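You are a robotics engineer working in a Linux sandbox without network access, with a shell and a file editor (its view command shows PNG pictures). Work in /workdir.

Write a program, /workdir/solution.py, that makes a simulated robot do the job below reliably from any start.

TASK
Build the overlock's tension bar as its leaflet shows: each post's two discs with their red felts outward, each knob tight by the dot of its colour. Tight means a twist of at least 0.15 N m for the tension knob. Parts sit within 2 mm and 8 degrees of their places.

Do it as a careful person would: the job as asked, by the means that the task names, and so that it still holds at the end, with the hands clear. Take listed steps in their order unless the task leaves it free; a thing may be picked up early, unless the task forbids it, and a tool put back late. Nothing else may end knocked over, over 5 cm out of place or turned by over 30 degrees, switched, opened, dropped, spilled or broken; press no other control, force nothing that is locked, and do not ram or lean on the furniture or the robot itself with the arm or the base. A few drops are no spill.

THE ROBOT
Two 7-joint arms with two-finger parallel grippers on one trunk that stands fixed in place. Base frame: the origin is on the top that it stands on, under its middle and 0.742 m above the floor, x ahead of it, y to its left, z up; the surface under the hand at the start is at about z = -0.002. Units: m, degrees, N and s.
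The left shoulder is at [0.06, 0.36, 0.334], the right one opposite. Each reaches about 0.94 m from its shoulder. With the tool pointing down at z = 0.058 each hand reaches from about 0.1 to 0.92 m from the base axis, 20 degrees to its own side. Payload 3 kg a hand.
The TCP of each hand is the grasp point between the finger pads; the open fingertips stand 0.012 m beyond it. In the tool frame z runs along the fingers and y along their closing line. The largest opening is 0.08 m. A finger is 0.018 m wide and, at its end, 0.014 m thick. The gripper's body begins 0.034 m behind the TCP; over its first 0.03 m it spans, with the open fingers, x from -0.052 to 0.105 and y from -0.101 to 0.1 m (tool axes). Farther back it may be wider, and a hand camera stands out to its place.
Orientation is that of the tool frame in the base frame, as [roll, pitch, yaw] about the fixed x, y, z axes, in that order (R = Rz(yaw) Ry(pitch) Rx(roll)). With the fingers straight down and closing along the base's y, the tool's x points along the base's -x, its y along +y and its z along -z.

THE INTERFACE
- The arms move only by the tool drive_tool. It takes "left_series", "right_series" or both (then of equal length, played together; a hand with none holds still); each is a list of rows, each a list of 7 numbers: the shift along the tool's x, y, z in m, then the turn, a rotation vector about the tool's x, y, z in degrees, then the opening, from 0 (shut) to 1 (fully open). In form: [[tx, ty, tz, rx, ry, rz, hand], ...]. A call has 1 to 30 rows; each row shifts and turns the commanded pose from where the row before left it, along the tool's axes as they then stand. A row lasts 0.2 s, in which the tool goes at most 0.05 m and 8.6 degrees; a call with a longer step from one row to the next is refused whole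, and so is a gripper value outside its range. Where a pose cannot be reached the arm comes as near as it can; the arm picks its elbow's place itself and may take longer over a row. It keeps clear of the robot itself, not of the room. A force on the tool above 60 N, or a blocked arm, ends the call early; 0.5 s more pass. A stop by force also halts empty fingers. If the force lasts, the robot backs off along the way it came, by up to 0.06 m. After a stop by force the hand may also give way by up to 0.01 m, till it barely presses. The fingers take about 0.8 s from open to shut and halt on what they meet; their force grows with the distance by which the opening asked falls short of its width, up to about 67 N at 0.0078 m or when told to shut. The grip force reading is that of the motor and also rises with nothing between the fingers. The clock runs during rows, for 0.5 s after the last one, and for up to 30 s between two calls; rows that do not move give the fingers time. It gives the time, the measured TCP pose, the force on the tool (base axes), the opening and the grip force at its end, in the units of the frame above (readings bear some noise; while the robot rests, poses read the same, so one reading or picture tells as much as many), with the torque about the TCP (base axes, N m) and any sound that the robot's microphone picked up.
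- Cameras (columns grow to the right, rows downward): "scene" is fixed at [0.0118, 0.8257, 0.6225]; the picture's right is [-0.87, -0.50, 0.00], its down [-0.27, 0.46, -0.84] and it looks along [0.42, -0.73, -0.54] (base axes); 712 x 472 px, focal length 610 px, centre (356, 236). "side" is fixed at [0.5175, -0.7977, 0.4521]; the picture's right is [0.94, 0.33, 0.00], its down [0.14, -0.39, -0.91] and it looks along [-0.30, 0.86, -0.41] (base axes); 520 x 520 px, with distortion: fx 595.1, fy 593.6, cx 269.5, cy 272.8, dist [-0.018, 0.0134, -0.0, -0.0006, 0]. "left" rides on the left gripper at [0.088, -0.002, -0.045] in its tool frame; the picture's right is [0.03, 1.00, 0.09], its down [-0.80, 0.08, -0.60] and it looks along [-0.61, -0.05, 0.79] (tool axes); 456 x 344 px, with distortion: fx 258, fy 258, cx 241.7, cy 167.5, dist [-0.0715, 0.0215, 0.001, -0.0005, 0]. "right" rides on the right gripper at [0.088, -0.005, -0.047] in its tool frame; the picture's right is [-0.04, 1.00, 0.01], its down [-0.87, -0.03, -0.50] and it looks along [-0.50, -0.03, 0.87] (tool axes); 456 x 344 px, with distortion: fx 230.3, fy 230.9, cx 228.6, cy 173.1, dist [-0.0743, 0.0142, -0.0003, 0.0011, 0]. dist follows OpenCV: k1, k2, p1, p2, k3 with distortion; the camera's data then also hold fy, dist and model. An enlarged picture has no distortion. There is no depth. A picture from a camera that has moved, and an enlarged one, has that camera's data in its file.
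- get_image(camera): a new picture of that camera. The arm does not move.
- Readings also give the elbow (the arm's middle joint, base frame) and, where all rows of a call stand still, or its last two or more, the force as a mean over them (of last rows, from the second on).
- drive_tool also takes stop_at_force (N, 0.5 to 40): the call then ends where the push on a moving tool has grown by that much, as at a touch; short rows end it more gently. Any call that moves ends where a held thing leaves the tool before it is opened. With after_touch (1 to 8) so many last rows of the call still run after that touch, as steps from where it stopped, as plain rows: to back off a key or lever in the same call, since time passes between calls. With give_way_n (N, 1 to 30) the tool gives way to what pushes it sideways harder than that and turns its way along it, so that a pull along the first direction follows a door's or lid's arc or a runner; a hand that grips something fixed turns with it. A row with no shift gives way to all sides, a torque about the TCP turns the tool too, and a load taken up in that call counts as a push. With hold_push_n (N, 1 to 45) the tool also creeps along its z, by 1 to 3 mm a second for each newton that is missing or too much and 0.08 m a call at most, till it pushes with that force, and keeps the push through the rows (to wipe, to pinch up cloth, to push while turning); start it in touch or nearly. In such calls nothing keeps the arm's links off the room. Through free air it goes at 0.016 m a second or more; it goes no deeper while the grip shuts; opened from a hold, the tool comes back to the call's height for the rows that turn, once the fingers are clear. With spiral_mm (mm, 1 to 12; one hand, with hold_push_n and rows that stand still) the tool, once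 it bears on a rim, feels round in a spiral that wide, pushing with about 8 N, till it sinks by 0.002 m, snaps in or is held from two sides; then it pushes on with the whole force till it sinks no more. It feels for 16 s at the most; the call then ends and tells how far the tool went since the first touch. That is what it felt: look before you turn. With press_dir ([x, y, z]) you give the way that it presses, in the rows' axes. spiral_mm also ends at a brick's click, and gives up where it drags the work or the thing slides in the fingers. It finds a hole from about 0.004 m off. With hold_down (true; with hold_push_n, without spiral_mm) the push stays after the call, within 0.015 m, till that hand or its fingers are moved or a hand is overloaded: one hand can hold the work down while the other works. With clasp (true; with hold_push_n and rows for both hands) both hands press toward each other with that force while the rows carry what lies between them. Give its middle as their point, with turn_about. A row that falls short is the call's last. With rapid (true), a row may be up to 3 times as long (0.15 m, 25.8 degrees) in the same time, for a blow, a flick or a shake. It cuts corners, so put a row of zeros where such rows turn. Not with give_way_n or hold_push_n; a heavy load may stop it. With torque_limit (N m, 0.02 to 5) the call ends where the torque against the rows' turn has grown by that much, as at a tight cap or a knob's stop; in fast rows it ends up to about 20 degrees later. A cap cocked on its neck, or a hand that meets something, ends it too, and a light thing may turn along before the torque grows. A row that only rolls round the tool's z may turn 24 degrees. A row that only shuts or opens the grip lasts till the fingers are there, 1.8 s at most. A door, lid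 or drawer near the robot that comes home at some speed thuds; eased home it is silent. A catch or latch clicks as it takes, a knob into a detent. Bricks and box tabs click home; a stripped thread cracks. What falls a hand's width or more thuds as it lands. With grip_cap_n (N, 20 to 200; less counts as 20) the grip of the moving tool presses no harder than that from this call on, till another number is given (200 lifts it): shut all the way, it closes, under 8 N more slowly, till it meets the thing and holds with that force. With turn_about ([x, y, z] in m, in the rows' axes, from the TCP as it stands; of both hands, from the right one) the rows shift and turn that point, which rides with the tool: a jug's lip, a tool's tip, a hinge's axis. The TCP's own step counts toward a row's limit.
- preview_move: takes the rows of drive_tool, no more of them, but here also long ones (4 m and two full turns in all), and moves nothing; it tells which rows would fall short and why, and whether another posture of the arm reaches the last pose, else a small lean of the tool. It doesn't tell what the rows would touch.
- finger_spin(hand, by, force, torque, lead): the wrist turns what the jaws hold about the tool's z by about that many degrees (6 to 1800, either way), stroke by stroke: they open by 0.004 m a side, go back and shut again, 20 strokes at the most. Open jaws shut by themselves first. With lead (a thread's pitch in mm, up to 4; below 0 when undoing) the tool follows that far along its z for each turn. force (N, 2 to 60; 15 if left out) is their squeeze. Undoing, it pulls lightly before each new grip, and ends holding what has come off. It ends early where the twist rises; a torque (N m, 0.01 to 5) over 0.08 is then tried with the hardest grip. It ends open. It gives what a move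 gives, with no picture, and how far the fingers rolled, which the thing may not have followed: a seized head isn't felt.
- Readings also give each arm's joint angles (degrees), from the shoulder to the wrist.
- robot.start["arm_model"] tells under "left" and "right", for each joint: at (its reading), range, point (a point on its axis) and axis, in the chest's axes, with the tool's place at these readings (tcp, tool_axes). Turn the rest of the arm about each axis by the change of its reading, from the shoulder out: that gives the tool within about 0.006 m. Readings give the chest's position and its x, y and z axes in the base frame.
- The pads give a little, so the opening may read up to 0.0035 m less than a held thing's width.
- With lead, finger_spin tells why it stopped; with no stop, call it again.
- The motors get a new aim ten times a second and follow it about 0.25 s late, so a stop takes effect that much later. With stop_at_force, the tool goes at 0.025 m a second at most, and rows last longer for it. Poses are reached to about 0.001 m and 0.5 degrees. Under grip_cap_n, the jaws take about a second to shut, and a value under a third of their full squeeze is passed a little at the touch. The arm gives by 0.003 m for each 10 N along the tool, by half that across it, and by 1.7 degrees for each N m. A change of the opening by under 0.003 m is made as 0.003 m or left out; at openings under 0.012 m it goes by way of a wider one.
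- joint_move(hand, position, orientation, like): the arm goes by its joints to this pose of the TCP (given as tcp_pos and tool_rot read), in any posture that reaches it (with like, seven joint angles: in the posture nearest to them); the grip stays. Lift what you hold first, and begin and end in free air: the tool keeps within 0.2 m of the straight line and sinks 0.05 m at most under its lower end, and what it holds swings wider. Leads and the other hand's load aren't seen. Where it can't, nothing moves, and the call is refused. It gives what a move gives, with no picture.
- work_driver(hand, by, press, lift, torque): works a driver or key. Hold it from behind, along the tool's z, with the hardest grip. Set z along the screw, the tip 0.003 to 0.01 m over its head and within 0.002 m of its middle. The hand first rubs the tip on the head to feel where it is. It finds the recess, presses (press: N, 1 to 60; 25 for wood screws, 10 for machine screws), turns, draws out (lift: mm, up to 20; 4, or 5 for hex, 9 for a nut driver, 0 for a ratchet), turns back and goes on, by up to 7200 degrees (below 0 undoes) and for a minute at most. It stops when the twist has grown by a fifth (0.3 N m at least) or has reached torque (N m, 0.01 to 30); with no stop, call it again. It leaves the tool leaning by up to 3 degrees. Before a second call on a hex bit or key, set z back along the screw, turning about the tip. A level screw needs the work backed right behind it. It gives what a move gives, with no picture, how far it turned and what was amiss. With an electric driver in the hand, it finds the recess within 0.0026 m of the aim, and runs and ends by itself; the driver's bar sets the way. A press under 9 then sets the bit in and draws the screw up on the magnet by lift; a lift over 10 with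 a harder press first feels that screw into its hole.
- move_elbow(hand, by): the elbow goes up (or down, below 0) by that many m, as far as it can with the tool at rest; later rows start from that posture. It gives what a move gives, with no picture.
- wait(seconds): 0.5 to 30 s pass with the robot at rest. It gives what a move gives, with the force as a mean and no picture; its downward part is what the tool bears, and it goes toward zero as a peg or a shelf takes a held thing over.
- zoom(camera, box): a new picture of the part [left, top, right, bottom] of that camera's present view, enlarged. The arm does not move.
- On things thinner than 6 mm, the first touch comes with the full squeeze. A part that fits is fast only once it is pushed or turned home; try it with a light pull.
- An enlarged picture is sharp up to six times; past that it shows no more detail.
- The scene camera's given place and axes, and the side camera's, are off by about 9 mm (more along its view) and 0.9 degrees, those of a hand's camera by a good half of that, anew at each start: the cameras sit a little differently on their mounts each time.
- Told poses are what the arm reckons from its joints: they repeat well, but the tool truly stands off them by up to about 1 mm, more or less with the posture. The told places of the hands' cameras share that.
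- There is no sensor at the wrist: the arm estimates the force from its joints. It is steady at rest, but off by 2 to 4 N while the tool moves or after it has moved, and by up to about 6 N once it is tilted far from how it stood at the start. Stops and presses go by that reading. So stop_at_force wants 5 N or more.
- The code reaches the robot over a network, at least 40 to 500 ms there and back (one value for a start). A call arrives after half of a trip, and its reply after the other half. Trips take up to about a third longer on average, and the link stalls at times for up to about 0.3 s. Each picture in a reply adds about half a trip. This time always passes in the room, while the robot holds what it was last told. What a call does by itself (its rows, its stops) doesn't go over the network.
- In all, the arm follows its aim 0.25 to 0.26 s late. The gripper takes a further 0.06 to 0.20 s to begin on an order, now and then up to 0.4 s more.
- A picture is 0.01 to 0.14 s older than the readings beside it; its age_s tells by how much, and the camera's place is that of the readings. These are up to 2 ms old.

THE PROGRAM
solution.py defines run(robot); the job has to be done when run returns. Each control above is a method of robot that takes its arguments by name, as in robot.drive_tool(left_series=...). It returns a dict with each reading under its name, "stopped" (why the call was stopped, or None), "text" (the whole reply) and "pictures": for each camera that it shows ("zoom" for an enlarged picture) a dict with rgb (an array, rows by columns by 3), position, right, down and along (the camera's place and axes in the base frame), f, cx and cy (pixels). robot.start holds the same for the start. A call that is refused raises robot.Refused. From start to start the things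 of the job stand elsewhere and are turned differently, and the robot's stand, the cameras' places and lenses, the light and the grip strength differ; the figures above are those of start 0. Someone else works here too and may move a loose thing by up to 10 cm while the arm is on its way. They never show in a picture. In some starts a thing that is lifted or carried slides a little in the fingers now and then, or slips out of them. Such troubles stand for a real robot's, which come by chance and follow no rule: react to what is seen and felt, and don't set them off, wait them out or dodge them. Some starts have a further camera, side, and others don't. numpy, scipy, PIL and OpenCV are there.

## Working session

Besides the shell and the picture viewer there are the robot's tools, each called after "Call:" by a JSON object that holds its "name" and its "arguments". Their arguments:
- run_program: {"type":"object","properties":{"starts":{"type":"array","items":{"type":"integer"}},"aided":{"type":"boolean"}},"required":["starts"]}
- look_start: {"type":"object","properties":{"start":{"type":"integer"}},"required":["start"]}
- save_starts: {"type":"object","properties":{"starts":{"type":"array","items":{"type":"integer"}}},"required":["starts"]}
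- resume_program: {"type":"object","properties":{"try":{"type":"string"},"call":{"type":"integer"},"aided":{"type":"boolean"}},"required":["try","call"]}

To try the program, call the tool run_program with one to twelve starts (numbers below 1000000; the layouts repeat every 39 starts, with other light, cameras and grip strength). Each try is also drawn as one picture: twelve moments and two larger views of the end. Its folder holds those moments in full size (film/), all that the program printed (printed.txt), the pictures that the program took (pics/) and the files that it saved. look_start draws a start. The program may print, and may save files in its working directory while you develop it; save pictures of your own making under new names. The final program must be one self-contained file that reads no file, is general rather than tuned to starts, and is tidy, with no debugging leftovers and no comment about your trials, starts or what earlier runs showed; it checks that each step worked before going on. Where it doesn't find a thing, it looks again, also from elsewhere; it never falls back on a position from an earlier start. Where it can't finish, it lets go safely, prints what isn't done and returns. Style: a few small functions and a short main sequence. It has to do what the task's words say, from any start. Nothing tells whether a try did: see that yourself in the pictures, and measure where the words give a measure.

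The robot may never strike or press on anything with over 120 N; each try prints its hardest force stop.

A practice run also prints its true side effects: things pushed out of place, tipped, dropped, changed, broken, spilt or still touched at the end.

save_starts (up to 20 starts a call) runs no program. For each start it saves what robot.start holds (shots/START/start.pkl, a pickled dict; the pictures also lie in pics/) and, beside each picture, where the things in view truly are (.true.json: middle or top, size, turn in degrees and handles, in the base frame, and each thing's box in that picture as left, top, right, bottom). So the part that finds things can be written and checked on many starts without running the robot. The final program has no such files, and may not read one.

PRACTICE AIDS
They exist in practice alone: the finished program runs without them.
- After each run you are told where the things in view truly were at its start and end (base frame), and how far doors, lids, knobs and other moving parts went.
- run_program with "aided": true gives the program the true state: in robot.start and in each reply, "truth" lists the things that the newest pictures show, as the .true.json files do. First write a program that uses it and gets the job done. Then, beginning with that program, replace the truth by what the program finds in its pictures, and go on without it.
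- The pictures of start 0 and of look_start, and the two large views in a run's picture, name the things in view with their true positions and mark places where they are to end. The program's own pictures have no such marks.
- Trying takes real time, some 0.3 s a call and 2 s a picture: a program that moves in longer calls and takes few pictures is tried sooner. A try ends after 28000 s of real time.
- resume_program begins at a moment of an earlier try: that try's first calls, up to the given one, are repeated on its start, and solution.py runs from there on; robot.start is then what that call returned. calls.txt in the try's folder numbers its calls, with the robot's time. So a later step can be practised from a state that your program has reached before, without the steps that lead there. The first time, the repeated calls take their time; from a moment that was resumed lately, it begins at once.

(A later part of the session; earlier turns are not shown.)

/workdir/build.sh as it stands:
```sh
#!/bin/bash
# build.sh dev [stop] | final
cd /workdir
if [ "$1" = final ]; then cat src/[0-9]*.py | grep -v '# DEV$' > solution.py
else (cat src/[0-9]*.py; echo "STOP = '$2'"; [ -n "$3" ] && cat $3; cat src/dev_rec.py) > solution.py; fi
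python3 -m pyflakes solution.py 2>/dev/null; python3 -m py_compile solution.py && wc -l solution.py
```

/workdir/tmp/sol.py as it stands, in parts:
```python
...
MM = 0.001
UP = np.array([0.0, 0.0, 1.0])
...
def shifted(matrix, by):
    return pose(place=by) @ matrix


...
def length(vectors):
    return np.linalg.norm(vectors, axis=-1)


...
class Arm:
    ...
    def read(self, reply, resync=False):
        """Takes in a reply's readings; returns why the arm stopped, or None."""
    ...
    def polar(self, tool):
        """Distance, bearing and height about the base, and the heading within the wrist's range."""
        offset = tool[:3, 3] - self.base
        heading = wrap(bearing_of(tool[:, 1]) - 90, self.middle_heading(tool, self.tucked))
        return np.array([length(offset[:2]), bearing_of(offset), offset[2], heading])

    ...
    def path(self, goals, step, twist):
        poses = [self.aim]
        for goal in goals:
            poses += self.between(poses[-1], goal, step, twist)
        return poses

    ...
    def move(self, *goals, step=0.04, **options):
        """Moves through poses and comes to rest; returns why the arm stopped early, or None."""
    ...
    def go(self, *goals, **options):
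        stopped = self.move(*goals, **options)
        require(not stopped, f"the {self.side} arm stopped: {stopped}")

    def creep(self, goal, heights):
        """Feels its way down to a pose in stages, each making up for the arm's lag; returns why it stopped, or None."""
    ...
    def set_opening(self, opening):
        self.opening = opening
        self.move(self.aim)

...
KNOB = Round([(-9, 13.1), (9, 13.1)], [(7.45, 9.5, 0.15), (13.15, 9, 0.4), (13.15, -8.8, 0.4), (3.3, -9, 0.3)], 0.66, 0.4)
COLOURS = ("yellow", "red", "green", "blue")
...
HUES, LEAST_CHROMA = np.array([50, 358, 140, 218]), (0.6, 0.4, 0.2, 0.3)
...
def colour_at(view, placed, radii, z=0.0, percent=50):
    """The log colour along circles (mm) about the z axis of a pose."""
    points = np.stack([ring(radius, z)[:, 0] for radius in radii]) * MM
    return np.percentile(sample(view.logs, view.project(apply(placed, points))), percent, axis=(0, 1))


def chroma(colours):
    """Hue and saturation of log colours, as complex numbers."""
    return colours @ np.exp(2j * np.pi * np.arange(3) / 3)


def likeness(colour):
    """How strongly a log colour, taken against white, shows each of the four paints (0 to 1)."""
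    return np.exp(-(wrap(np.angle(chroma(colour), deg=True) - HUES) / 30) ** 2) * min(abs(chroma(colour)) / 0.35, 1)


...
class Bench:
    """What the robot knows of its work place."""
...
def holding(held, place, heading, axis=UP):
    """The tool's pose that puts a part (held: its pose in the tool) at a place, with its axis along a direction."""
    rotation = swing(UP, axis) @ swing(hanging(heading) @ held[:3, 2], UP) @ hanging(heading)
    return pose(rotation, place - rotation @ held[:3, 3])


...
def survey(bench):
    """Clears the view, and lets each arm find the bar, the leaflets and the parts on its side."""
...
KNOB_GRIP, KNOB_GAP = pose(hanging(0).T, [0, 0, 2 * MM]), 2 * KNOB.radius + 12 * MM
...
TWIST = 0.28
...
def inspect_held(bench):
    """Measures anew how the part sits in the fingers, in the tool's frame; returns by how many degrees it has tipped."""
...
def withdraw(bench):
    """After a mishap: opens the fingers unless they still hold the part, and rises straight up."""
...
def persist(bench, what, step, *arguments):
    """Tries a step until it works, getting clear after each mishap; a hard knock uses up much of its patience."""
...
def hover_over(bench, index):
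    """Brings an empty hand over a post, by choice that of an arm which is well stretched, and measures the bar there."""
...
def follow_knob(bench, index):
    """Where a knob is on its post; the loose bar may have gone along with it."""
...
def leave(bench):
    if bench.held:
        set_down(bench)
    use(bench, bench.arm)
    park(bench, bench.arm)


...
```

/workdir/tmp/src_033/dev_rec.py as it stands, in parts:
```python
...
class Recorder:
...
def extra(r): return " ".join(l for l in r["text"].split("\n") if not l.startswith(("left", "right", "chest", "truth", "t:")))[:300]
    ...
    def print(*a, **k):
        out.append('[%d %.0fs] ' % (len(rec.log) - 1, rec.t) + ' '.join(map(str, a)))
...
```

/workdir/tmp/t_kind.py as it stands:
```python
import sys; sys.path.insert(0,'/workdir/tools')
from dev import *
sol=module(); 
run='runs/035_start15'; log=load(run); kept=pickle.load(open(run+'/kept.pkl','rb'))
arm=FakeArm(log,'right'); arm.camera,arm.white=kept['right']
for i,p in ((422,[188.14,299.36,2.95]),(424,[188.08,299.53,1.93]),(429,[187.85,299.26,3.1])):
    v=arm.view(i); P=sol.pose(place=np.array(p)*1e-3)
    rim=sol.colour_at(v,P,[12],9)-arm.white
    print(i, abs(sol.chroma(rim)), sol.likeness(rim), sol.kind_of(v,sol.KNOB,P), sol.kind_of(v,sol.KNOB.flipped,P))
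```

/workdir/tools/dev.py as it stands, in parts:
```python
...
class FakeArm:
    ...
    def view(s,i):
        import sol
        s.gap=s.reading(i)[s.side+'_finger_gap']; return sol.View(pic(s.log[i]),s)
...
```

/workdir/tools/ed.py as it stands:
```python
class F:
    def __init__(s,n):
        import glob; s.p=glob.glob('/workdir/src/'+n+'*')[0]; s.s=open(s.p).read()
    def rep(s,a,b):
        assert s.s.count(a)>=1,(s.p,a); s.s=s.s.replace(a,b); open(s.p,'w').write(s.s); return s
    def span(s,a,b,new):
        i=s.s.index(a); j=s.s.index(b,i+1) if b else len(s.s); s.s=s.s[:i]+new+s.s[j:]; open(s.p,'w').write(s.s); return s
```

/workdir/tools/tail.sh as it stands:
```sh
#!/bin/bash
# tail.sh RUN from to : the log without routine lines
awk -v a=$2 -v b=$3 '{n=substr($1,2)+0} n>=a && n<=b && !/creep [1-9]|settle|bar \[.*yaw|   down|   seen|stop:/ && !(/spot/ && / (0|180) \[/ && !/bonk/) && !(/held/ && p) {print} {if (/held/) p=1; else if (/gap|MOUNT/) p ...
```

```bash
cd /workdir && python3 - <<'EOF'
import sys; sys.path.insert(0,'tools')
from ed import F
F('40').rep('''    if shape is KNOB.flipped:
        vivid = colour_at(view, placed, [12], 9) - view.arm.white
    paint = likeness(vivid).argmax()
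    return f"{COLOURS[paint]} knob" if likeness(vivid)[paint] > 0.3 and abs(chroma(vivid)) > LEAST_CHROMA[paint] else None
''','''    rim = colour_at(view, placed, [12], 9) - view.arm.white if shape is KNOB.flipped else vivid
    paint = likeness(vivid).argmax()
    return f"{COLOURS[paint]} knob" if likeness(rim)[paint] > 0.35 and abs(chroma(vivid)) > LEAST_CHROMA[paint] else None
''')
EOF
python3 tmp/t_kind.py
for r in runs/033_start7 runs/033_start18; do awk '/MOUNT .* knob/{p=1} /TIGHTEN/{p=0} p' $r/out.txt | grep -v "seen\|part" | cut -c1-190 | head -48; done
```

```text
422 0.8681797337262724 [0.998 0.043 0.    0.   ] yellow knob yellow knob
424 0.5845138190671003 [0.996 0.061 0.    0.   ] yellow knob yellow knob
429 0.9023779217534484 [0.998 0.042 0.    0.   ] yellow knob yellow knob
[485 595s] MOUNT yellow knob 0 knob
[487 602s]   option right cost 0.5 (best 0.5) reach 0.45 lean 0 room 9.6 [ 0.4532 31.5094  0.0193 30.    ]
[492 610s]    creep 14 [ 0.01  0.15 -0.04]
[493 613s]    creep 0 [ 0.11 -0.05  0.86]
[494 614s]    gap 25.8 [ 50.2  25.5 -13.7 142.8  26.2  13.7 -17.8]
[496 616s]    held [ 0.59 -0.08 11.19] ax [0.5 0.1] 0.93 on bar [234.   162.35  24.58] ax [ 0.2 -0.3]
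[497 616s]   option right cost 0.3 (best 0.3) reach 0.57 lean 0 room 19.9 [  0.5675  71.6656   0.0734 187.7608]
[501 622s]    bar [ 0.1424 -0.6049  0.0226] [251.12  85.89  15.86] ax [0.1 0.1] yaw -82.6 0.88
[502 622s]    held [ 0.43 -0.08 11.34] ax [ 0.4 -0. ] 0.93 on bar [-94.53  -0.6   65.32] ax [-0.  -0.2]
[503 624s]    creep 9 [0.28 0.04 0.01]
[504 625s]    creep 5 [0.38 0.04 0.01]
[505 625s]    held [ 0.51 -0.09 11.31] ax [ 0.4 -0.1] 0.93 on bar [-92.99   0.5   52.35] ax [-0.1 -0.2]
[506 627s]    creep 2 [-0.64  0.27  0.34]
[507 628s]    settle [ 0.36 -0.03  2.04]
[508 629s]    settle [ 0.36 -0.03  2.04]
[509 630s]    settle [-0.44  0.47  1.04]
[510 631s]    settle [-0.24  0.17  0.94]
[511 632s]    stop: stopped in row 3 (right hand): the force on the tool changed by as much as was asked; the commanded pose now lies on the row's line, as far along as t [238.2 178.6  73.5]
[512 632s]    held [ 0.62 -0.05 11.34] ax [ 1.  -0.3] 0.93 on bar [-93.61  -0.24  46.51] ax [-0.1  0.5]
[515 635s]    on post yellow knob [-0.03  0.15 46.81] ax [-0.2 -0.1] 0.95
[535 821s] MOUNT red knob 1 knob
[536 821s]   option right cost 0.4 (best 0.4) reach 0.36 lean 0 room 42.7 [ 0.3566 36.9342  0.0195 75.    ]
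[541 828s]    creep 14 [-0.24  0.04  0.08]
[542 831s]    creep 0 [-0.24  0.34 -0.92]
[543 832s]    gap 24.9 [ 30.7  18.2   2.2 160.2 -16.1   1.6 -26. ]
[545 834s]    held [ 0.4  -0.06  9.38] ax [ 0.2 -0.2] 0.95 on bar [242.04  61.07  25.76] ax [0.5 0.2]
[546 834s]   option right cost 0.3 (best 0.3) reach 0.51 lean 0 room 15.0 [  0.512   68.6426   0.0715 187.533 ]
[551 839s]    bar [ 0.0301 -0.2513  0.0943] [250.93  85.86  15.79] ax [0.1 0.3] yaw -82.3 0.89
[552 839s]    held [ 0.36 -0.04  9.43] ax [0.3 0. ] 0.93 on bar [-31.85  -0.71  64.52] ax [ 0.1 -0. ]
[553 841s]    creep 9 [ 0.68 -0.08  0.02]
[554 843s]    creep 5 [ 0.28 -0.08  0.22]
[555 843s]    held [ 0.4  -0.05  9.41] ax [0.3 0.1] 0.92 on bar [-30.93   0.31  52.54] ax [ 0.2 -0. ]
[556 844s]    creep 2 [ 0.21 -0.06  0.24]
[557 845s]    stop: stopped in row 3 (right hand): the force on the tool changed by as much as was asked; the commanded pose now lies on the row's line, as far along as t [246.1 117.1  71.5]
[558 845s]    held [ 0.58 -0.07  9.32] ax [ 0.7 -0.5] 0.93 on bar [-31.5   -0.05  46.53] ax [-0.5  0.5]
[561 848s]    on post red knob [-0.19  0.49 46.58] ax [-0.3  0. ] 0.96
[582 1034s] MOUNT green knob 2 knob
[583 1034s]   option right cost 0.9 (best 0.9) reach 0.40 lean 0 room 6.8 [  0.3999  10.6165   0.0204 -30.    ]
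[588 1043s]    creep 14 [-0.72 -0.29  0.36]
[589 1046s]    creep 0 [ 0.38 -0.29 -0.54]
[590 1047s]    gap 24.9 [ 11.   20.6  -0.1 153.4   1.5   5.9  39.6]
[592 1049s]    held [ 0.77 -0.09 10.22] ax [0.1 0.3] 0.91 on bar [394.86 149.43  25.44] ax [-0.2 -0.2]
[593 1049s]   option right cost 0.4 (best 0.4) reach 0.46 lean 0 room 15.0 [  0.4583  64.8042   0.0725 187.6477]
[599 1057s]    bar [-0.7608  0.2343  0.0679] [250.87  85.67  15.59] ax [0.  0.2] yaw -82.3 0.89
[600 1057s]    held [ 0.74 -0.07 10.3 ] ax [0.3 0.8] 0.93 on bar [31.09  1.04 64.8 ] ax [ 0.7 -0. ]
[601 1060s]    creep 9 [-0.04  0.13  1.  ]
[602 1061s]    creep 5 [ 0.26  0.03 -0.8 ]
[603 1061s]    held [ 0.8  -0.04 10.27] ax [0.3 0.6] 0.92 on bar [31.03  0.36 51.53] ax [-0.1 -0.2]
[472 605s] MOUNT yellow knob 0 knob
[473 605s]   option left cost 0.6 (best 0.6) reach 0.66 lean 0 room 34.1 [   0.6568  -63.4761    0.0234 -105.    ]
[478 614s]    creep 14 [ 0.18 -0.49 -0.04]
[479 616s]    creep 0 [ 0.08  0.01 -0.04]
[480 617s]    gap 25.1 [ 44.8  47.1  19.8  99.9 -24.7  37.  -26.4]
[482 620s]    held [-0.23 -0.01 10.93] ax [-0.4  0.4] 0.96 on bar [-36.27 292.55  25.03] ax [0.1 0.2]
[483 620s]   option left cost 0.0 (best 0.0) reach 0.43 lean 1 room 19.7 [  0.4326 -42.0181   0.0779 -84.4201]
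[487 624s]    bar [ 0.0751 -0.9389 -0.1351] [289.34  60.06  20.2 ] ax [-0.  0.] yaw -174.4 0.86
[488 624s]    held [-0.29  0.   10.92] ax [-0.4  0.4] 0.96 on bar [-92.12   0.76  66.68] ax [-0.1 -0.1]
[489 627s]    creep 9 [ 0.23  0.18 -0.42]
[490 628s]    creep 5 [ 0.33 -0.02  0.18]
[491 628s]    held [-0.14 -0.01 10.85] ax [-0.4  0.4] 0.96 on bar [-93.29  -0.09  52.54] ax [-0.1 -0.1]
[492 630s]    stop: stopped in row 2 (left hand): the force on the tool changed by as much as was asked; the commanded pose now lies on the row's line, as far along as th [381.6  68.8  79.7]
[492 630s]    creep 2 [-0.21 -0.57 -0.66]
[493 631s]    settle [ 0.29 -0.37  1.44]
[494 632s]    settle [ 0.29 -0.37  1.34]
[495 633s]    settle [-0.01 -0.27  1.44]
[496 635s]    stop: stopped in row 3 (left hand): the force on the tool changed by as much as was asked; the commanded pose now lies on the row's line, as far along as th [381.6  70.1  78. ]
[497 635s]    held [-0.06  0.01 10.98] ax [-0.9  0. ] 0.95 on bar [-92.83  -0.79  46.82] ax [0.1 0.3]
[500 638s]    on post yellow knob [ 0.29 -0.76 46.82] ax [-0.2  0.4] 0.95
[521 823s] MOUNT red knob 1 knob
[522 823s]   option right cost 0.2 (best 0.2) reach 0.37 lean 0 room 16.0 [ 0.3671 31.3818  0.0214 75.    ]
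[527 830s]    creep 14 [-0.17 -0.2  -0.1 ]
[528 832s]    creep 0 [0.63 0.3  0.3 ]
[529 834s]    gap 24.8 [ 31.4  17.2  -0.5 159.2  -2.6   3.6 -41.5]
[531 836s]    held [ 0.57 -0.04 11.05] ax [ 0.5 -0.8] 0.94 on bar [-60.99 235.75  24.99] ax [-0.5  0.5]
[532 836s]   option right cost 0.0 (best 0.0) reach 0.50 lean 1 room 14.7 [ 0.4956 58.4579  0.0779 95.5949]
[537 839s]    bar [0.3249 1.4502 0.0933] [289.24  60.22  20.37] ax [0. 0.] yaw -174.6 0.84
[538 839s]    held [ 0.67 -0.03 13.06] ax [ 0.4 -0.3] 0.94 on bar [-30.12   1.49  63.71] ax [ 0.5 -0.4]
[539 843s]    creep 9 [-0.37 -0.39 -0.3 ]
[540 844s]    creep 5 [0.73 0.21 0.1 ]
[541 844s]    held [ 0.67 -0.03 13.06] ax [ 0.4 -0.2] 0.94 on bar [-31.82  -0.13  52.4 ] ax [ 0.4 -0. ]
[542 846s]    creep 2 [-0.18 -0.4  -0.1 ]
[543 847s]    settle [-0.18 -0.4   1.9 ]
[544 848s]    settle [0.02 0.6  1.8 ]
[545 849s]    settle [-0.08  0.5   1.7 ]
[546 850s]    settle [-0.08 -0.4   1.3 ]
[547 852s]    stop: stopped in row 3 (right hand): the force on the tool changed by as much as was asked; the commanded pose now lies on the row's line, as far along as t [320.1  63.5  80. ]
[548 852s]    held [ 0.81 -0.01 13.06] ax [ 0.3 -0.4] 0.95 on bar [-31.11   0.53  46.6 ] ax [-0.  0.]
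[551 855s]    on post red knob [ 0.1   0.49 47.  ] ax [-0.2  0. ] 0.95
[572 1039s] MOUNT green knob 2 knob
[574 1044s]   option left cost 2.7 (best 2.7) reach 0.74 lean 0 room 17.3 [   0.7443  -72.4475    0.0171 -120.    ]
[580 1059s]    creep 14 [-0.31  0.49 -0.53]
[581 1061s]    creep 0 [ 0.09 -0.51  0.87]
[582 1063s]    gap 24.9 [ 54.4  64.3  26.5  70.1 -31.1  52.5 -33. ]
[584 1065s]    held [ 0.49 -0.02 11.51] ax [0.4 0.2] 0.94 on bar [ 42.3  406.02  16.08] ax [ 0.1 -0. ]
[585 1065s]   option left cost 0.3 (best 0.3) reach 0.36 lean 0 room 14.6 [  0.3635 -56.9438   0.0785 -84.685 ]
[590 1069s]    bar [-0.5067  1.025   0.0213] [288.91  59.87  20.45] ax [-0.  0.] yaw -174.5 0.89
```

```bash
cd /workdir && cat > tmp/exp_rel.py <<'EOF'
def run(robot):
    bench = Bench(robot); survey(bench)
    global slide_on
    H = [0]
    def slide_on(bench, mouth, depth):
        arm = bench.arm
        arm.creep(mouth, (2 * MM,))
        for _ in range(4):
            miss = (mouth[:3, 3] - arm.place) * [1, 1, 0]
            if length(miss) < 0.35 * MM:
                break
            arm.go(shifted(arm.aim, 0.7 * miss - UP * 0.2 * MM))
        st = arm.move(shifted(arm.aim, UP * (mouth[2, 3] + H[0] * MM - arm.place[2])), step=1.5 * MM, stop_at_force=6)
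        print("REL", H[0], ((arm.place - mouth[:3, 3]) * 1000).round(2), bool(st), bench.robot.last[arm.side + '_wrist_force'], arm.joints[3])
        inspect_held(bench)
        return True
    for i, (c, h) in enumerate(zip(COLOURS, (0, 1, 2, 0))):
        H[0] = h
        try:
            persist(bench, "the knob", mount, c + " knob", KNOB, i)
            hover_over(bench, i)
            arm, place = bench.arm, follow_knob(bench, i)
            arm.creep(holding(KNOB_GRIP, place, arm.polar(arm.pose)[3]), (0.022, 0))
            reply = bench.robot.finger_spin(hand=arm.side, by=500, lead=1.0, torque=TWIST)
            arm.read(reply, resync=True); print("   spin", arm.side, arm.place * 1000, arm.joints, extra(reply))
            arm.set_opening(KNOB_GAP); follow_knob(bench, i); arm.go(shifted(arm.aim, UP * 0.035), step=0.01)
        except Trouble as t: print("!", t); withdraw(bench); leave(bench)
    leave(bench); print("DONE")
EOF
./build.sh dev x tmp/exp_rel.py
```

```text
1437 solution.py
```

Call:
{"name": "run_program", "arguments": {"starts": [18,8,14,4,9,2], "aided": true}}

```text
start 18: the program ran to its end; ended at 553 s after 334 calls; force stops 0; side effects: none; picture: runs/036_start18/film.png
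truly, at the start (base frame, m): tension bar middle [0.289, 0.063, 0.028], turned -175.0 degrees; tension disc middle [0.303, 0.422, 0.017], turned 108.0 degrees; tension disc middle [0.392, 0.424, 0.017], turned 87.0 degrees; needle spring middle [0.439, -0.173, 0.006], turned 50.0 degrees; tension disc middle [0.394, 0.373, 0.017], turned -95.0 degrees; tension disc middle [0.304, 0.37, 0.017], turned -90.0 degrees; needle spring middle [0.437, -0.271, 0.006], turned 102.0 degrees; tension disc middle [0.305, 0.319, 0.017], turned -88.0 degrees; tension disc middle [0.395, 0.32, 0.017], turned 118.0 degrees; looper spring middle [0.391, -0.21, 0.014], turned 147.0 degrees; tension disc middle [0.397, 0.269, 0.017], turned -80.0 degrees; tension disc middle [0.307, 0.266, 0.017], turned 89.0 degrees; looper spring middle [0.262, -0.156, 0.014], turned 122.0 degrees; tension knob middle [0.353, -0.228, 0.015], turned -146.0 degrees; tension knob middle [0.372, -0.17, 0.015], turned 111.0 degrees; tension knob middle [0.284, -0.35, 0.007], turned -86.0 degrees
truly, at the end (base frame, m): tension bar middle [0.289, 0.063, 0.028], turned -175.0 degrees; tension disc middle [0.303, 0.422, 0.017], turned 108.0 degrees; tension disc middle [0.392, 0.424, 0.017], turned 87.0 degrees; needle spring middle [0.439, -0.173, 0.006], turned 50.0 degrees; tension disc middle [0.394, 0.373, 0.017], turned -95.0 degrees; tension disc middle [0.304, 0.37, 0.017], turned -90.0 degrees; needle spring middle [0.437, -0.271, 0.006], turned 102.0 degrees; tension disc middle [0.305, 0.319, 0.017], turned -88.0 degrees; tension disc middle [0.395, 0.32, 0.017], turned 118.0 degrees; looper spring middle [0.391, -0.21, 0.014], turned 147.0 degrees; tension disc middle [0.397, 0.269,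 0.017], turned -80.0 degrees; tension disc middle [0.307, 0.266, 0.017], turned 89.0 degrees; looper spring middle [0.262, -0.156, 0.014], turned 122.0 degrees; tension knob middle [0.382, 0.069, 0.065], turned 97.0 degrees; tension knob middle [0.32, 0.063, 0.065], turned -58.0 degrees; tension knob middle [0.258, 0.057, 0.065], turned 178.0 degrees
real 455 s [334 553s] DONE

start 8: the program ran to its end; ended at 539 s after 290 calls; force stops 0; side effects: none; picture: runs/036_start8/film.png
truly, at the start (base frame, m): tension bar middle [0.211, 0.11, 0.027], turned -82.0 degrees; tension disc middle [0.216, 0.483, 0.015], turned 68.0 degrees; tension disc middle [0.303, 0.465, 0.015], turned -105.0 degrees; needle spring middle [0.264, -0.286, 0.012], turned -75.0 degrees; tension disc middle [0.293, 0.414, 0.015], turned 83.0 degrees; tension disc middle [0.205, 0.432, 0.015], turned 94.0 degrees; needle spring middle [0.361, -0.248, 0.012], turned 161.0 degrees; tension disc middle [0.194, 0.381, 0.015], turned -110.0 degrees; tension disc middle [0.282, 0.363, 0.015], turned 83.0 degrees; looper spring middle [0.263, -0.204, 0.012], turned 105.0 degrees; tension disc middle [0.271, 0.311, 0.015], turned -128.0 degrees; tension disc middle [0.183, 0.33, 0.015], turned 69.0 degrees; looper spring middle [0.258, -0.143, 0.012], turned 63.0 degrees; tension knob middle [0.435, -0.24, 0.014], turned 141.0 degrees; tension knob middle [0.441, -0.097, 0.006], turned -89.0 degrees; tension knob middle [0.424, -0.284, 0.014], turned 87.0 degrees
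truly, at the end (base frame, m): tension bar middle [0.21, 0.11, 0.027], turned -83.0 degrees; tension disc middle [0.216, 0.483, 0.015], turned 68.0 degrees; tension disc middle [0.303, 0.465, 0.015], turned -105.0 degrees; needle spring middle [0.264, -0.286, 0.012], turned -75.0 degrees; tension disc middle [0.293, 0.414, 0.015], turned 83.0 degrees; tension disc middle [0.205, 0.432, 0.015], turned 94.0 degrees; needle spring middle [0.361, -0.248, 0.012], turned 161.0 degrees; tension disc middle [0.194, 0.381, 0.015], turned -110.0 degrees; tension disc middle [0.282, 0.363, 0.015], turned 83.0 degrees; looper spring middle [0.263, -0.204, 0.012], turned 105.0 degrees; tension disc middle [0.271, 0.311, 0.015], turned -128.0 degrees; tension disc middle [0.183, 0.33, 0.015], turned 69.0 degrees; looper spring middle [0.258, -0.143, 0.012], turned 63.0 degrees; tension knob middle [0.201, 0.202, 0.064], turned 124.0 degrees; tension knob middle [0.209, 0.141, 0.064], turned -60.0 degrees; tension knob middle [0.217, 0.079, 0.064], turned 104.0 degrees
real 433 s [290 539s] DONE

start 14: the program ran to its end; ended at 423 s after 452 calls; force stops 0; side effects: none; picture: runs/036_start14/film.png
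truly, at the start (base frame, m): tension bar middle [0.217, -0.094, 0.028], turned -179.0 degrees; tension disc middle [0.203, 0.346, 0.017], turned 71.0 degrees; tension disc middle [0.293, 0.343, 0.017], turned -81.0 degrees; needle spring middle [0.168, -0.209, 0.014], turned -138.0 degrees; tension disc middle [0.291, 0.291, 0.017], turned -107.0 degrees; tension disc middle [0.201, 0.294, 0.017], turned -103.0 degrees; needle spring middle [0.197, -0.232, 0.014], turned -74.0 degrees; tension disc middle [0.199, 0.242, 0.017], turned 77.0 degrees; tension disc middle [0.289, 0.239, 0.017], turned -64.0 degrees; looper spring middle [0.321, -0.187, 0.014], turned 151.0 degrees; tension disc middle [0.288, 0.187, 0.017], turned -96.0 degrees; tension disc middle [0.197, 0.19, 0.017], turned -95.0 degrees; looper spring middle [0.297, -0.25, 0.014], turned 11.0 degrees; tension knob middle [0.357, -0.23, 0.015], turned 40.0 degrees; tension knob middle [0.282, -0.213, 0.015], turned -133.0 degrees; tension knob middle [0.309, -0.349, 0.015], turned 134.0 degrees
truly, at the end (base frame, m): tension bar middle [0.218, -0.093, 0.028], turned -178.0 degrees; tension disc middle [0.203, 0.346, 0.017], turned 71.0 degrees; tension disc middle [0.293, 0.343, 0.017], turned -81.0 degrees; needle spring middle [0.168, -0.209, 0.014], turned -138.0 degrees; tension disc middle [0.291, 0.291, 0.017], turned -107.0 degrees; tension disc middle [0.201, 0.294, 0.017], turned -103.0 degrees; needle spring middle [0.197, -0.232, 0.014], turned -74.0 degrees; tension disc middle [0.199, 0.242, 0.017], turned 77.0 degrees; tension disc middle [0.289, 0.239, 0.017], turned -64.0 degrees; looper spring middle [0.321, -0.187, 0.014], turned 151.0 degrees; tension disc middle [0.288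, 0.187, 0.017], turned -96.0 degrees; tension disc middle [0.197, 0.19, 0.017], turned -95.0 degrees; looper spring middle [0.297, -0.25, 0.014], turned 11.0 degrees; tension knob middle [0.311, -0.094, 0.065], turned -41.0 degrees; tension knob middle [0.249, -0.095, 0.065], turned -167.0 degrees; tension knob middle [0.187, -0.097, 0.065], turned 8.0 degrees
real 433 s [452 423s] DONE

start 4: the program ran to its end; ended at 553 s after 285 calls; force stops 0; side effects: none; picture: runs/036_start4/film.png
truly, at the start (base frame, m): tension bar middle [0.274, 0.033, 0.025], turned -73.0 degrees; tension disc middle [0.376, -0.135, 0.013], turned 78.0 degrees; tension disc middle [0.463, -0.116, 0.013], turned -76.0 degrees; needle spring middle [0.24, 0.23, 0.01], turned 114.0 degrees; tension disc middle [0.475, -0.166, 0.013], turned -95.0 degrees; tension disc middle [0.387, -0.185, 0.013], turned 93.0 degrees; needle spring middle [0.291, 0.297, 0.01], turned -88.0 degrees; tension disc middle [0.399, -0.236, 0.013], turned 106.0 degrees; tension disc middle [0.486, -0.217, 0.013], turned 90.0 degrees; looper spring middle [0.261, 0.339, 0.01], turned -128.0 degrees; tension disc middle [0.498, -0.267, 0.013], turned -85.0 degrees; tension disc middle [0.41, -0.287, 0.013], turned -61.0 degrees; looper spring middle [0.437, -0.321, 0.002], turned -4.0 degrees; tension knob middle [0.31, 0.403, 0.012], turned 13.0 degrees; tension knob middle [0.402, 0.247, 0.012], turned -120.0 degrees; tension knob middle [0.329, 0.241, 0.012], turned 120.0 degrees
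truly, at the end (base frame, m): tension bar middle [0.274, 0.033, 0.025], turned -73.0 degrees; tension disc middle [0.376, -0.135, 0.013], turned 78.0 degrees; tension disc middle [0.463, -0.116, 0.013], turned -76.0 degrees; needle spring middle [0.24, 0.23, 0.01], turned 114.0 degrees; tension disc middle [0.475, -0.166, 0.013], turned -95.0 degrees; tension disc middle [0.387, -0.185, 0.013], turned 93.0 degrees; needle spring middle [0.291, 0.297, 0.01], turned -88.0 degrees; tension disc middle [0.399, -0.236, 0.013], turned 106.0 degrees; tension disc middle [0.486, -0.217, 0.013], turned 90.0 degrees; looper spring middle [0.261, 0.339, 0.01], turned -128.0 degrees; tension disc middle [0.498, -0.267, 0.013], turned -85.0 degrees; tension disc middle [0.41, -0.287, 0.013], turned -61.0 degrees; looper spring middle [0.437, -0.321, 0.002], turned -4.0 degrees; tension knob middle [0.249, 0.122, 0.062], turned -36.0 degrees; tension knob middle [0.267, 0.063, 0.062], turned -49.0 degrees; tension knob middle [0.286, 0.004, 0.062], turned -109.0 degrees
real 434 s [285 553s] DONE

start 9: the program ran to its end; ended at 398 s after 286 calls; force stops 0; side effects: none; picture: runs/036_start9/film.png
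truly, at the start (base frame, m): tension bar middle [0.266, 0.019, 0.024], turned -26.0 degrees; tension disc middle [0.292, 0.362, 0.013], turned 102.0 degrees; tension disc middle [0.382, 0.367, 0.013], turned -67.0 degrees; needle spring middle [0.493, -0.298, 0.01], turned -23.0 degrees; tension disc middle [0.385, 0.316, 0.013], turned 107.0 degrees; tension disc middle [0.296, 0.31, 0.013], turned -61.0 degrees; needle spring middle [0.35, -0.19, 0.01], turned 29.0 degrees; tension disc middle [0.299, 0.257, 0.013], turned -80.0 degrees; tension disc middle [0.389, 0.264, 0.013], turned 107.0 degrees; looper spring middle [0.407, -0.17, 0.01], turned 35.0 degrees; tension disc middle [0.392, 0.212, 0.013], turned 93.0 degrees; tension disc middle [0.303, 0.206, 0.013], turned -99.0 degrees; looper spring middle [0.333, -0.259, 0.01], turned 165.0 degrees; tension knob middle [0.449, -0.17, 0.011], turned -34.0 degrees; tension knob middle [0.452, -0.304, 0.011], turned 145.0 degrees; tension knob middle [0.479, -0.221, 0.011], turned -42.0 degrees
truly, at the end (base frame, m): tension bar middle [0.266, 0.019, 0.024], turned -26.0 degrees; tension disc middle [0.292, 0.362, 0.013], turned 102.0 degrees; tension disc middle [0.382, 0.367, 0.013], turned -67.0 degrees; needle spring middle [0.493, -0.298, 0.01], turned -23.0 degrees; tension disc middle [0.385, 0.316, 0.013], turned 107.0 degrees; tension disc middle [0.296, 0.31, 0.013], turned -61.0 degrees; needle spring middle [0.35, -0.19, 0.01], turned 29.0 degrees; tension disc middle [0.299, 0.257, 0.013], turned -80.0 degrees; tension disc middle [0.389, 0.264, 0.013], turned 107.0 degrees; looper spring middle [0.407, -0.17, 0.01], turned 35.0 degrees; tension disc middle [0.392, 0.212, 0.013], turned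 93.0 degrees; tension disc middle [0.303, 0.206, 0.013], turned -99.0 degrees; looper spring middle [0.333, -0.259, 0.01], turned 165.0 degrees; tension knob middle [0.184, 0.062, 0.061], turned -155.0 degrees; tension knob middle [0.24, 0.036, 0.062], turned 27.0 degrees; tension knob middle [0.296, 0.009, 0.062], turned -144.0 degrees
real 349 s [286 398s] DONE

start 2: the program ran to its end; ended at 680 s after 383 calls; force stops 0; side effects: none; picture: runs/036_start2/film.png
truly, at the start (base frame, m): tension bar middle [0.264, 0.065, 0.024], turned -10.0 degrees; tension disc middle [0.347, -0.141, 0.013], turned -69.0 degrees; tension disc middle [0.432, -0.114, 0.013], turned -78.0 degrees; needle spring middle [0.3, 0.398, 0.01], turned 50.0 degrees; tension disc middle [0.449, -0.163, 0.013], turned 121.0 degrees; tension disc middle [0.363, -0.191, 0.013], turned -68.0 degrees; needle spring middle [0.249, 0.416, 0.01], turned -152.0 degrees; tension disc middle [0.379, -0.24, 0.013], turned 113.0 degrees; tension disc middle [0.465, -0.212, 0.013], turned -71.0 degrees; looper spring middle [0.238, 0.262, 0.01], turned 171.0 degrees; tension disc middle [0.481, -0.262, 0.013], turned 103.0 degrees; tension disc middle [0.396, -0.29, 0.013], turned 128.0 degrees; looper spring middle [0.198, 0.292, 0.01], turned -159.0 degrees; tension knob middle [0.251, 0.369, 0.011], turned -5.0 degrees; tension knob middle [0.294, 0.453, 0.011], turned -43.0 degrees; tension knob middle [0.468, -0.286, 0.011], turned 119.0 degrees
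truly, at the end (base frame, m): tension bar middle [0.263, 0.065, 0.024], turned -10.0 degrees; tension disc middle [0.347, -0.141, 0.013], turned -69.0 degrees; tension disc middle [0.432, -0.114, 0.013], turned -78.0 degrees; needle spring middle [0.3, 0.398, 0.01], turned 50.0 degrees; tension disc middle [0.449, -0.163, 0.013], turned 121.0 degrees; tension disc middle [0.363, -0.191, 0.013], turned -68.0 degrees; needle spring middle [0.249, 0.416, 0.01], turned -152.0 degrees; tension disc middle [0.379, -0.24, 0.013], turned 113.0 degrees; tension disc middle [0.465, -0.212, 0.013], turned -71.0 degrees; looper spring middle [0.238, 0.262, 0.01], turned 171.0 degrees; tension disc middle [0.481, -0.262, 0.013], turned 103.0 degrees; tension disc middle [0.396, -0.29, 0.013], turned 128.0 degrees; looper spring middle [0.198, 0.292, 0.01], turned -159.0 degrees; tension knob middle [0.172, 0.083, 0.062], turned 147.0 degrees; tension knob middle [0.233, 0.073, 0.061], turned -55.0 degrees; tension knob middle [0.294, 0.062, 0.062], turned -1.0 degrees
real 542 s [383 679s] DONE
```

```bash
cd /workdir && for r in runs/036_*; do echo $r; grep -E "REL|on post|spin|^\[[0-9]+ [0-9]+s\] (!|the)" -A0 $r/out.txt | grep -v '^--' | sed 's/  */ /g; s/ ax .*\] / /; s/on post [a-z]* knob//; s/spin \([a-z]*\) \[[^]]*\] \[[^]]*\]/spin/' | cut -c1-100 | awk '/REL/{printf "\n"} {$1="";$2=""; printf "%s |", $0}'; echo; done | cut -c1-260
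```

```text
runs/036_start14

  REL 0 [-0.03 -0.45 -0.24] True [0.1, -0.2, 1.7] 161.2 |  [-0.72 0.85 46.55] 0.95 |  [-0.13 -0.38 46.78] 0.93 |  spin fingers rolled: 500.0 strokes: 4 |  [ 0.19 -0.7 45.64] 0.96 |
  REL 1 [-0.29 0.02 0.56] False [0.0, -0.3, 1.3] 137.6 |  [ 0.05 -0.79 47.03] 0.94 |  [-0.09 -0.13 46.67] 0.95 |  spin fingers rolled: 500.0 strokes: 4 |  [ 0.41 0.49 45.47] 0.97 |  the knob: the left arm stopped: out of reach |
  REL 2 [0.06 0.42 2.02] False [1.0, -0.2, 1.8] 137.5 |  [-0.24 -0.09 46.56] 0.91 |  [-0.18 -0.13 46.63] 0.93 |  spin fingers rolled: 500.0 strokes: 4 |  [ 0.89 0.53 45.28] 0.95 |  the knob: no hand can get there |  the knob: no hand can get there |  the knob:
runs/036_start18

  REL 0 [-0.13 -0.48 -0.6 ] True [2.8, -1.4, 0.2] 128.0 |  [ 0.07 0.32 46.51] 0.95 |  [-0.08 0.15 46.58] 0.95 |  spin fingers rolled: 500.0 strokes: 4 |  [ 1.41 -0.08 45.76] 0.98 |  the knob: the right arm stopped: stopped in row 8 (right hand): the held thing
  REL 1 [-0.07 0.48 1.11] False [1.3, -3.9, -1.6] 137.1 |  [ 0.49 0.3 46.32] 0.94 |  [-0.59 0.06 46.93] 0.95 |  spin fingers rolled: 500.0 strokes: 4 |  [ 1.21 0.41 45.79] 0.97 |  the knob: it is no longer where it was |
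  REL 2 [ 0.23 -0.13 1.55] False [-0.3, 0.3, -1.5] 158.2 |  [ 0.09 -0.27 46.64] 0.96 |  [-0.18 0.26 46.76] 0.93 |  spin fingers rolled: 500.0 strokes: 4 |  [ 1.23 -0.31 45.97] 0.98 |
  REL 0 [ 0.17 -0.27 -0.97] True [0.4, -2.5, 2.7] 149.6 |  [ 0.08 0. 46.3 ] 0.94 |  [-0.12 0.24 46.48] 0.95 |  spin fingers rolled: 500.0 strokes: 4 |  [ 1.17 0.03 45.51] 0.99 |
runs/036_start2

  REL 0 [0.2 0.01 0.12] False [1.2, 0.7, 0.6] 144.1 |  [-0.2 -0.26 46.75] 0.96 |  [ 0.29 -0.11 46.63] 0.94 |  spin fingers rolled: 500.0 strokes: 4 |  [-1.07 0.27 46.1 ] 0.98 |  the knob: it slipped out of the fingers |  on post None [-0.45 0.15 47.24] 0.16 | 
  REL 1 [-0.02 0.23 0.9 ] False [1.6, -0.7, 1.0] 142.5 |  [ 0.23 -0.38 46.68] 0.95 |  [ 0.23 -0.27 46.82] 0.95 |  spin fingers rolled: 500.0 strokes: 4 |  [-1.28 -0.04 46.06] 0.97 |
  REL 2 [-0.12 -0.12 2.13] False [2.2, -1.3, 1.1] 140.0 |  [ 0.32 -0.43 46.49] 0.92 |  [ 0.07 -0.16 46.69] 0.95 |  spin fingers rolled: 500.0 strokes: 4 |  [-0.82 -0.09 46.03] 0.94 |
  REL 0 [-0.05 -0.66 -0.57] True [3.4, -1.2, 2.4] 135.0 |  [-0.02 -0.54 46.65] 0.94 |  [ 0.17 -0.27 46.95] 0.95 |  spin fingers rolled: 500.0 strokes: 4 |  [-1.34 -0.02 45.86] 0.94 |
runs/036_start4

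  REL 0 [-0.41 -0.4 -0.69] True [1.5, 0.2, 0.0] 127.7 |  [ 0.34 0.43 46.61] 0.97 |  [ 0.29 0.17 46.61] 0.94 |  spin fingers rolled: 500.0 strokes: 4 |  [-0.04 -0.88 45.37] 0.94 |
  REL 1 [-0.09 0.14 1.17] False [0.1, 0.9, -2.5] 162.0 |  [ 0.1 0.37 46.9 ] 0.94 |  [ 0.31 0.07 46.55] 0.96 |  spin fingers rolled: 500.0 strokes: 4 |  [-0.72 -0.99 45.2 ] 0.95 |
  REL 2 [-0.21 0.19 1.73] False [2.4, 1.6, -2.4] 150.4 |  [ 0.12 -0.56 46.98] 0.95 |  [ 0.31 0.01 46.59] 0.95 |  spin fingers rolled: 500.0 strokes: 4 |  [-0.93 -0.59 45.18] 0.94 |
  REL 0 [ 0.21 -0.03 0.27] False [-1.7, -0.1, 1.2] 140.1 |  [-0.13 0.03 46.48] 0.91 |  [-0.03 -0.19 46.22] 0.93 |  spin fingers rolled: 500.0 strokes: 4 |  [ 0.55 -1.79 45.18] 0.98 |
runs/036_start8

  REL 0 [ 0.15 -0.01 0.5 ] False [-0.7, -2.3, -1.1] 119.4 |  [ 0.03 0.55 46.59] 0.95 |  [ 0.42 0.13 46.7 ] 0.94 |  spin fingers rolled: 500.0 strokes: 5 |  [-0.13 0.3 45.23] 0.95 |  the knob: it lies differently |
  REL 1 [-0.11 0.1 1.01] True [1.0, -0.4, -0.9] 127.3 |  [-0.07 0.82 46.51] 0.96 |  [ 0.37 0.19 46.69] 0.94 |  spin fingers rolled: 500.0 strokes: 4 |  [-0.81 -1.03 45.44] 0.96 |
  REL 2 [-0.44 0.09 1.21] False [-1.3, 0.1, 1.0] 143.6 |  [-0.02 0.94 46.83] 0.94 |  [ 0.41 0.18 46.67] 0.91 |  spin fingers rolled: 500.0 strokes: 4 |  [-0.76 -0.79 45.61] 0.93 |
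  REL 0 [-0.06 -0.15 -0.02] False [0.5, 2.9, 1.3] 158.9 |  [ 0.25 0.38 46.39] 0.95 |  [ 0.24 0.05 46.59] 0.94 |  spin fingers rolled: 500.0 strokes: 4 |  [-0.64 -0.36 45.77] 0.94 |
runs/036_start9

  REL 0 [ 0.28 0.06 -0.13] False [0.2, 0.3, -0.4] 147.4 |  [-0.13 -0.29 46.91] 0.96 |  [ 0.05 0.02 46.35] 0.96 |  spin fingers rolled: 500.0 strokes: 4 |  [-0.79 0.13 45.86] 0.98 |
  REL 1 [-0.21 0.28 1.18] False [-0.4, 0.6, 0.3] 149.5 |  [ 0.12 -0.33 47.18] 0.96 |  [ 0.16 -0.22 46.52] 0.94 |  spin fingers rolled: 500.0 strokes: 4 |  [-1.33 0.06 45.77] 0.98 |
  REL 2 [ 0.33 -0.29 2.36] False [0.0, 0.8, -1.0] 148.7 |  [ 0.23 -0.29 46.75] 0.95 |  [ 0.2 -0.22 46.55] 0.94 |  spin fingers rolled: 500.0 strokes: 4 |  [-0.92 0.48 45.72] 0.98 |
  REL 0 [0.02 0.28 0.25] False [-0.8, 0.8, 0.1] 146.3 |  [ 0.1 -0.25 46.74] 0.95 |  [ 0.24 -0.53 45.69] 0.94 |  spin fingers rolled: 500.0 strokes: 4 |  [ 0.14 -0.57 44.11] 0.95 |
```

```bash
cd /workdir && grep -n "the knob\|^\S* \S* !" runs/036_start14/out.txt | cut -c1-140; tools/tail.sh runs/036_start14 60 999 150 | grep -v "REL\|on post\|spin\|creep" | head -90
```

```text
88:[204 258s] the knob: the left arm stopped: out of reach
126:[276 361s] the knob: no hand can get there
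128:[291 366s] the knob: no hand can get there
130:[306 369s] the knob: no hand can get there
132:[321 372s] the knob: no hand can get there
134:[336 376s] the knob: no hand can get there
136:[351 379s] the knob: no hand can get there
138:[366 382s] the knob: no hand can get there
140:[381 386s] the knob: no hand can get there
142:[396 389s] the knob: no hand can get there
144:[411 392s] the knob: no hand can get there
146:[426 396s] the knob: no hand can get there
148:[441 399s] the knob: no hand can get there
149:[442 402s] ! the knob failed again and again
[66 58s] bar seen right [215.48 -97.2 15.15] ax [-0.4 -0.2] 0.97
[72 62s] bar seen right [217.03 -97.03 14.93] ax [-0.4 -0.4] 0.91
[78 66s] bar seen right [216.44 -96.61 14.89] ax [-0.4 0.3] 0.83
[84 72s] bar seen right [217.52 -96.23 14.86] ax [ 0.3 -0.5] 0.89
[86 72s] fingers [0.01 0.54 1.2 ] ax [-0. -0.] 0.74
[86 72s] CAL right [-0.3591 5.3991 -3.4982] [0.5026 0.0972 0.0829] [217.25 -95.87 20.13] ax [-0. -0.1] [5.257 5.1863 5.2337]
[86 72s] LEAF (array([-0.8659, -0.0151, 0.5 ]), np.float64(-0.3555537244794974))
[100 87s] spot blue knob knob [ 351.2 -267.79 14.7 ] ax [ 0.3 -0.2] 0.95 TRUE none
[112 94s] MOUNT yellow knob 0 knob
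[113 94s] option right cost 3.4 (best 3.4) reach 0.32 lean 0 room 2.8 [ 0.3248 23.7775 0.0227 30. ]
[117 101s] part [ 357.12 -230.41 15.01] ax [-0.1 -0.1] TRUE tension knob 0 [ 0.1 -0.4 0. ]
[120 107s] gap 25.6 [ 4.5 16.2 6.7 162.3 -50.1 2.4 30.9]
[122 109s] held [ 0.24 -0.19 10.94] ax [ 0. -0.1] 0.94
[123 109s] option right cost 0.2 (best 0.2) reach 0.37 lean 0 room 25.7 [ 0.3661 46.9367 0.0777 91.9775]
[143 130s] option left cost 0.0 (best 0.0) reach 0.52 lean 0 room 21.9 [ 0.519 -61.1022 0.0686 -105. ]
[154 176s] MOUNT red knob 1 knob
[155 176s] option left cost 1.6 (best 1.6) reach 0.61 lean 0 room 5.1 [ 0.6142 -68.7753 0.0233 -195. ]
[159 181s] part [ 282.7 -213.01 15.14] ax [-0.1 0.3] TRUE tension knob 0 [ 0.7 -0. 0.1]
[162 186s] gap 25.6 [ 36.9 46.2 32. 108.6 -39.7 36.7 -101.2]
[164 188s] held [ 0.32 0. 10.98] ax [ 0.2 -0.1] 0.96
[165 188s] option left cost 0.1 (best 0.1) reach 0.49 lean 0 room 11.9 [ 0.4935 -67.5348 0.0773 -88.6518]
[182 203s] option left cost 1.2 (best 1.2) reach 0.49 lean 0 room 20.7 [ 0.4932 -67.4991 0.0684 -135. ]
[194 245s] MOUNT green knob 2 knob
[194 245s] strayed left [ 2.8 33.2 60.6 135.2 -50.2 38.5 -173. ]
[203 253s] option left cost 2.4 (best 2.2) reach 0.75 lean 0 room 26.0 [ 0.7506 -70.6135 0.0229 -165. ]
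[204 258s] the knob: the left arm stopped: out of reach
[206 261s] MOUNT green knob 2 knob
[207 261s] option left cost 2.2 (best 2.2) reach 0.75 lean 0 room 27.9 [ 0.7506 -70.6135 0.0229 -120. ]
[211 265s] part [ 309.23 -348.9 14.72] ax [0. 0.3] TRUE tension knob 0 [ 0.2 0.1 -0.3]
[214 271s] gap 25.2 [ 43.1 72.1 44.9 66.4 -50.8 60.4 -29.1]
[216 273s] held [ 0.77 -0.02 9.99] ax [0.2 0.2] 0.95
[218 273s] option left cost 0.2 (best 0.1) reach 0.48 lean 0 room 11.1 [ 0.4757 -74.6128 0.0763 -103.2825]
[233 287s] strayed left [ 7. 33.7 62.1 138.2 -54.1 37.7 8.4]
[236 295s] option left cost 2.0 (best 2.0) reach 0.47 lean 0 room 20.6 [ 0.4742 -74.5036 0.0686 -150. ]
[248 338s] MOUNT blue knob 3 knob
[248 338s] strayed left [ 9.3 28.5 60.1 139.2 -46.3 35.1 -183.6]
[251 346s] option left cost 1.6 (best 1.6) reach 0.69 lean 0 room 12.4 [ 0.6921 -65.1195 0.0252 -30. ]
[255 353s] part [ 350.38 -268.24 14.96] ax [-0.2 0.3] TRUE none
[258 359s] gap 25.6 [60.9 50.1 4.9 90.1 -5.2 40. 38.4]
[260 361s] held [ 0.25 0.01 10.99] ax [ 0.2 -0.4] 0.91
[276 361s] the knob: no hand can get there
[277 366s] MOUNT blue knob 3 knob
[291 366s] the knob: no hand can get there
[292 369s] MOUNT blue knob 3 knob
[306 369s] the knob: no hand can get there
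[307 372s] MOUNT blue knob 3 knob
[321 372s] the knob: no hand can get there
[322 376s] MOUNT blue knob 3 knob
[336 376s] the knob: no hand can get there
[337 379s] MOUNT blue knob 3 knob
[351 379s] the knob: no hand can get there
[352 382s] MOUNT blue knob 3 knob
[366 382s] the knob: no hand can get there
[367 386s] MOUNT blue knob 3 knob
[381 386s] the knob: no hand can get there
[382 389s] MOUNT blue knob 3 knob
[396 389s] the knob: no hand can get there
[397 392s] MOUNT blue knob 3 knob
[411 392s] the knob: no hand can get there
[412 396s] MOUNT blue knob 3 knob
[426 396s] the knob: no hand can get there
[427 399s] MOUNT blue knob 3 knob
[441 399s] the knob: no hand can get there
[442 402s] ! the knob failed again and again
[446 406s] option left cost 0.2 (best 0.2) reach 0.40 lean 0 room 37.3 [ 0.4025 -55.1534 0.018 -90. ]
[452 423s] DONE
```

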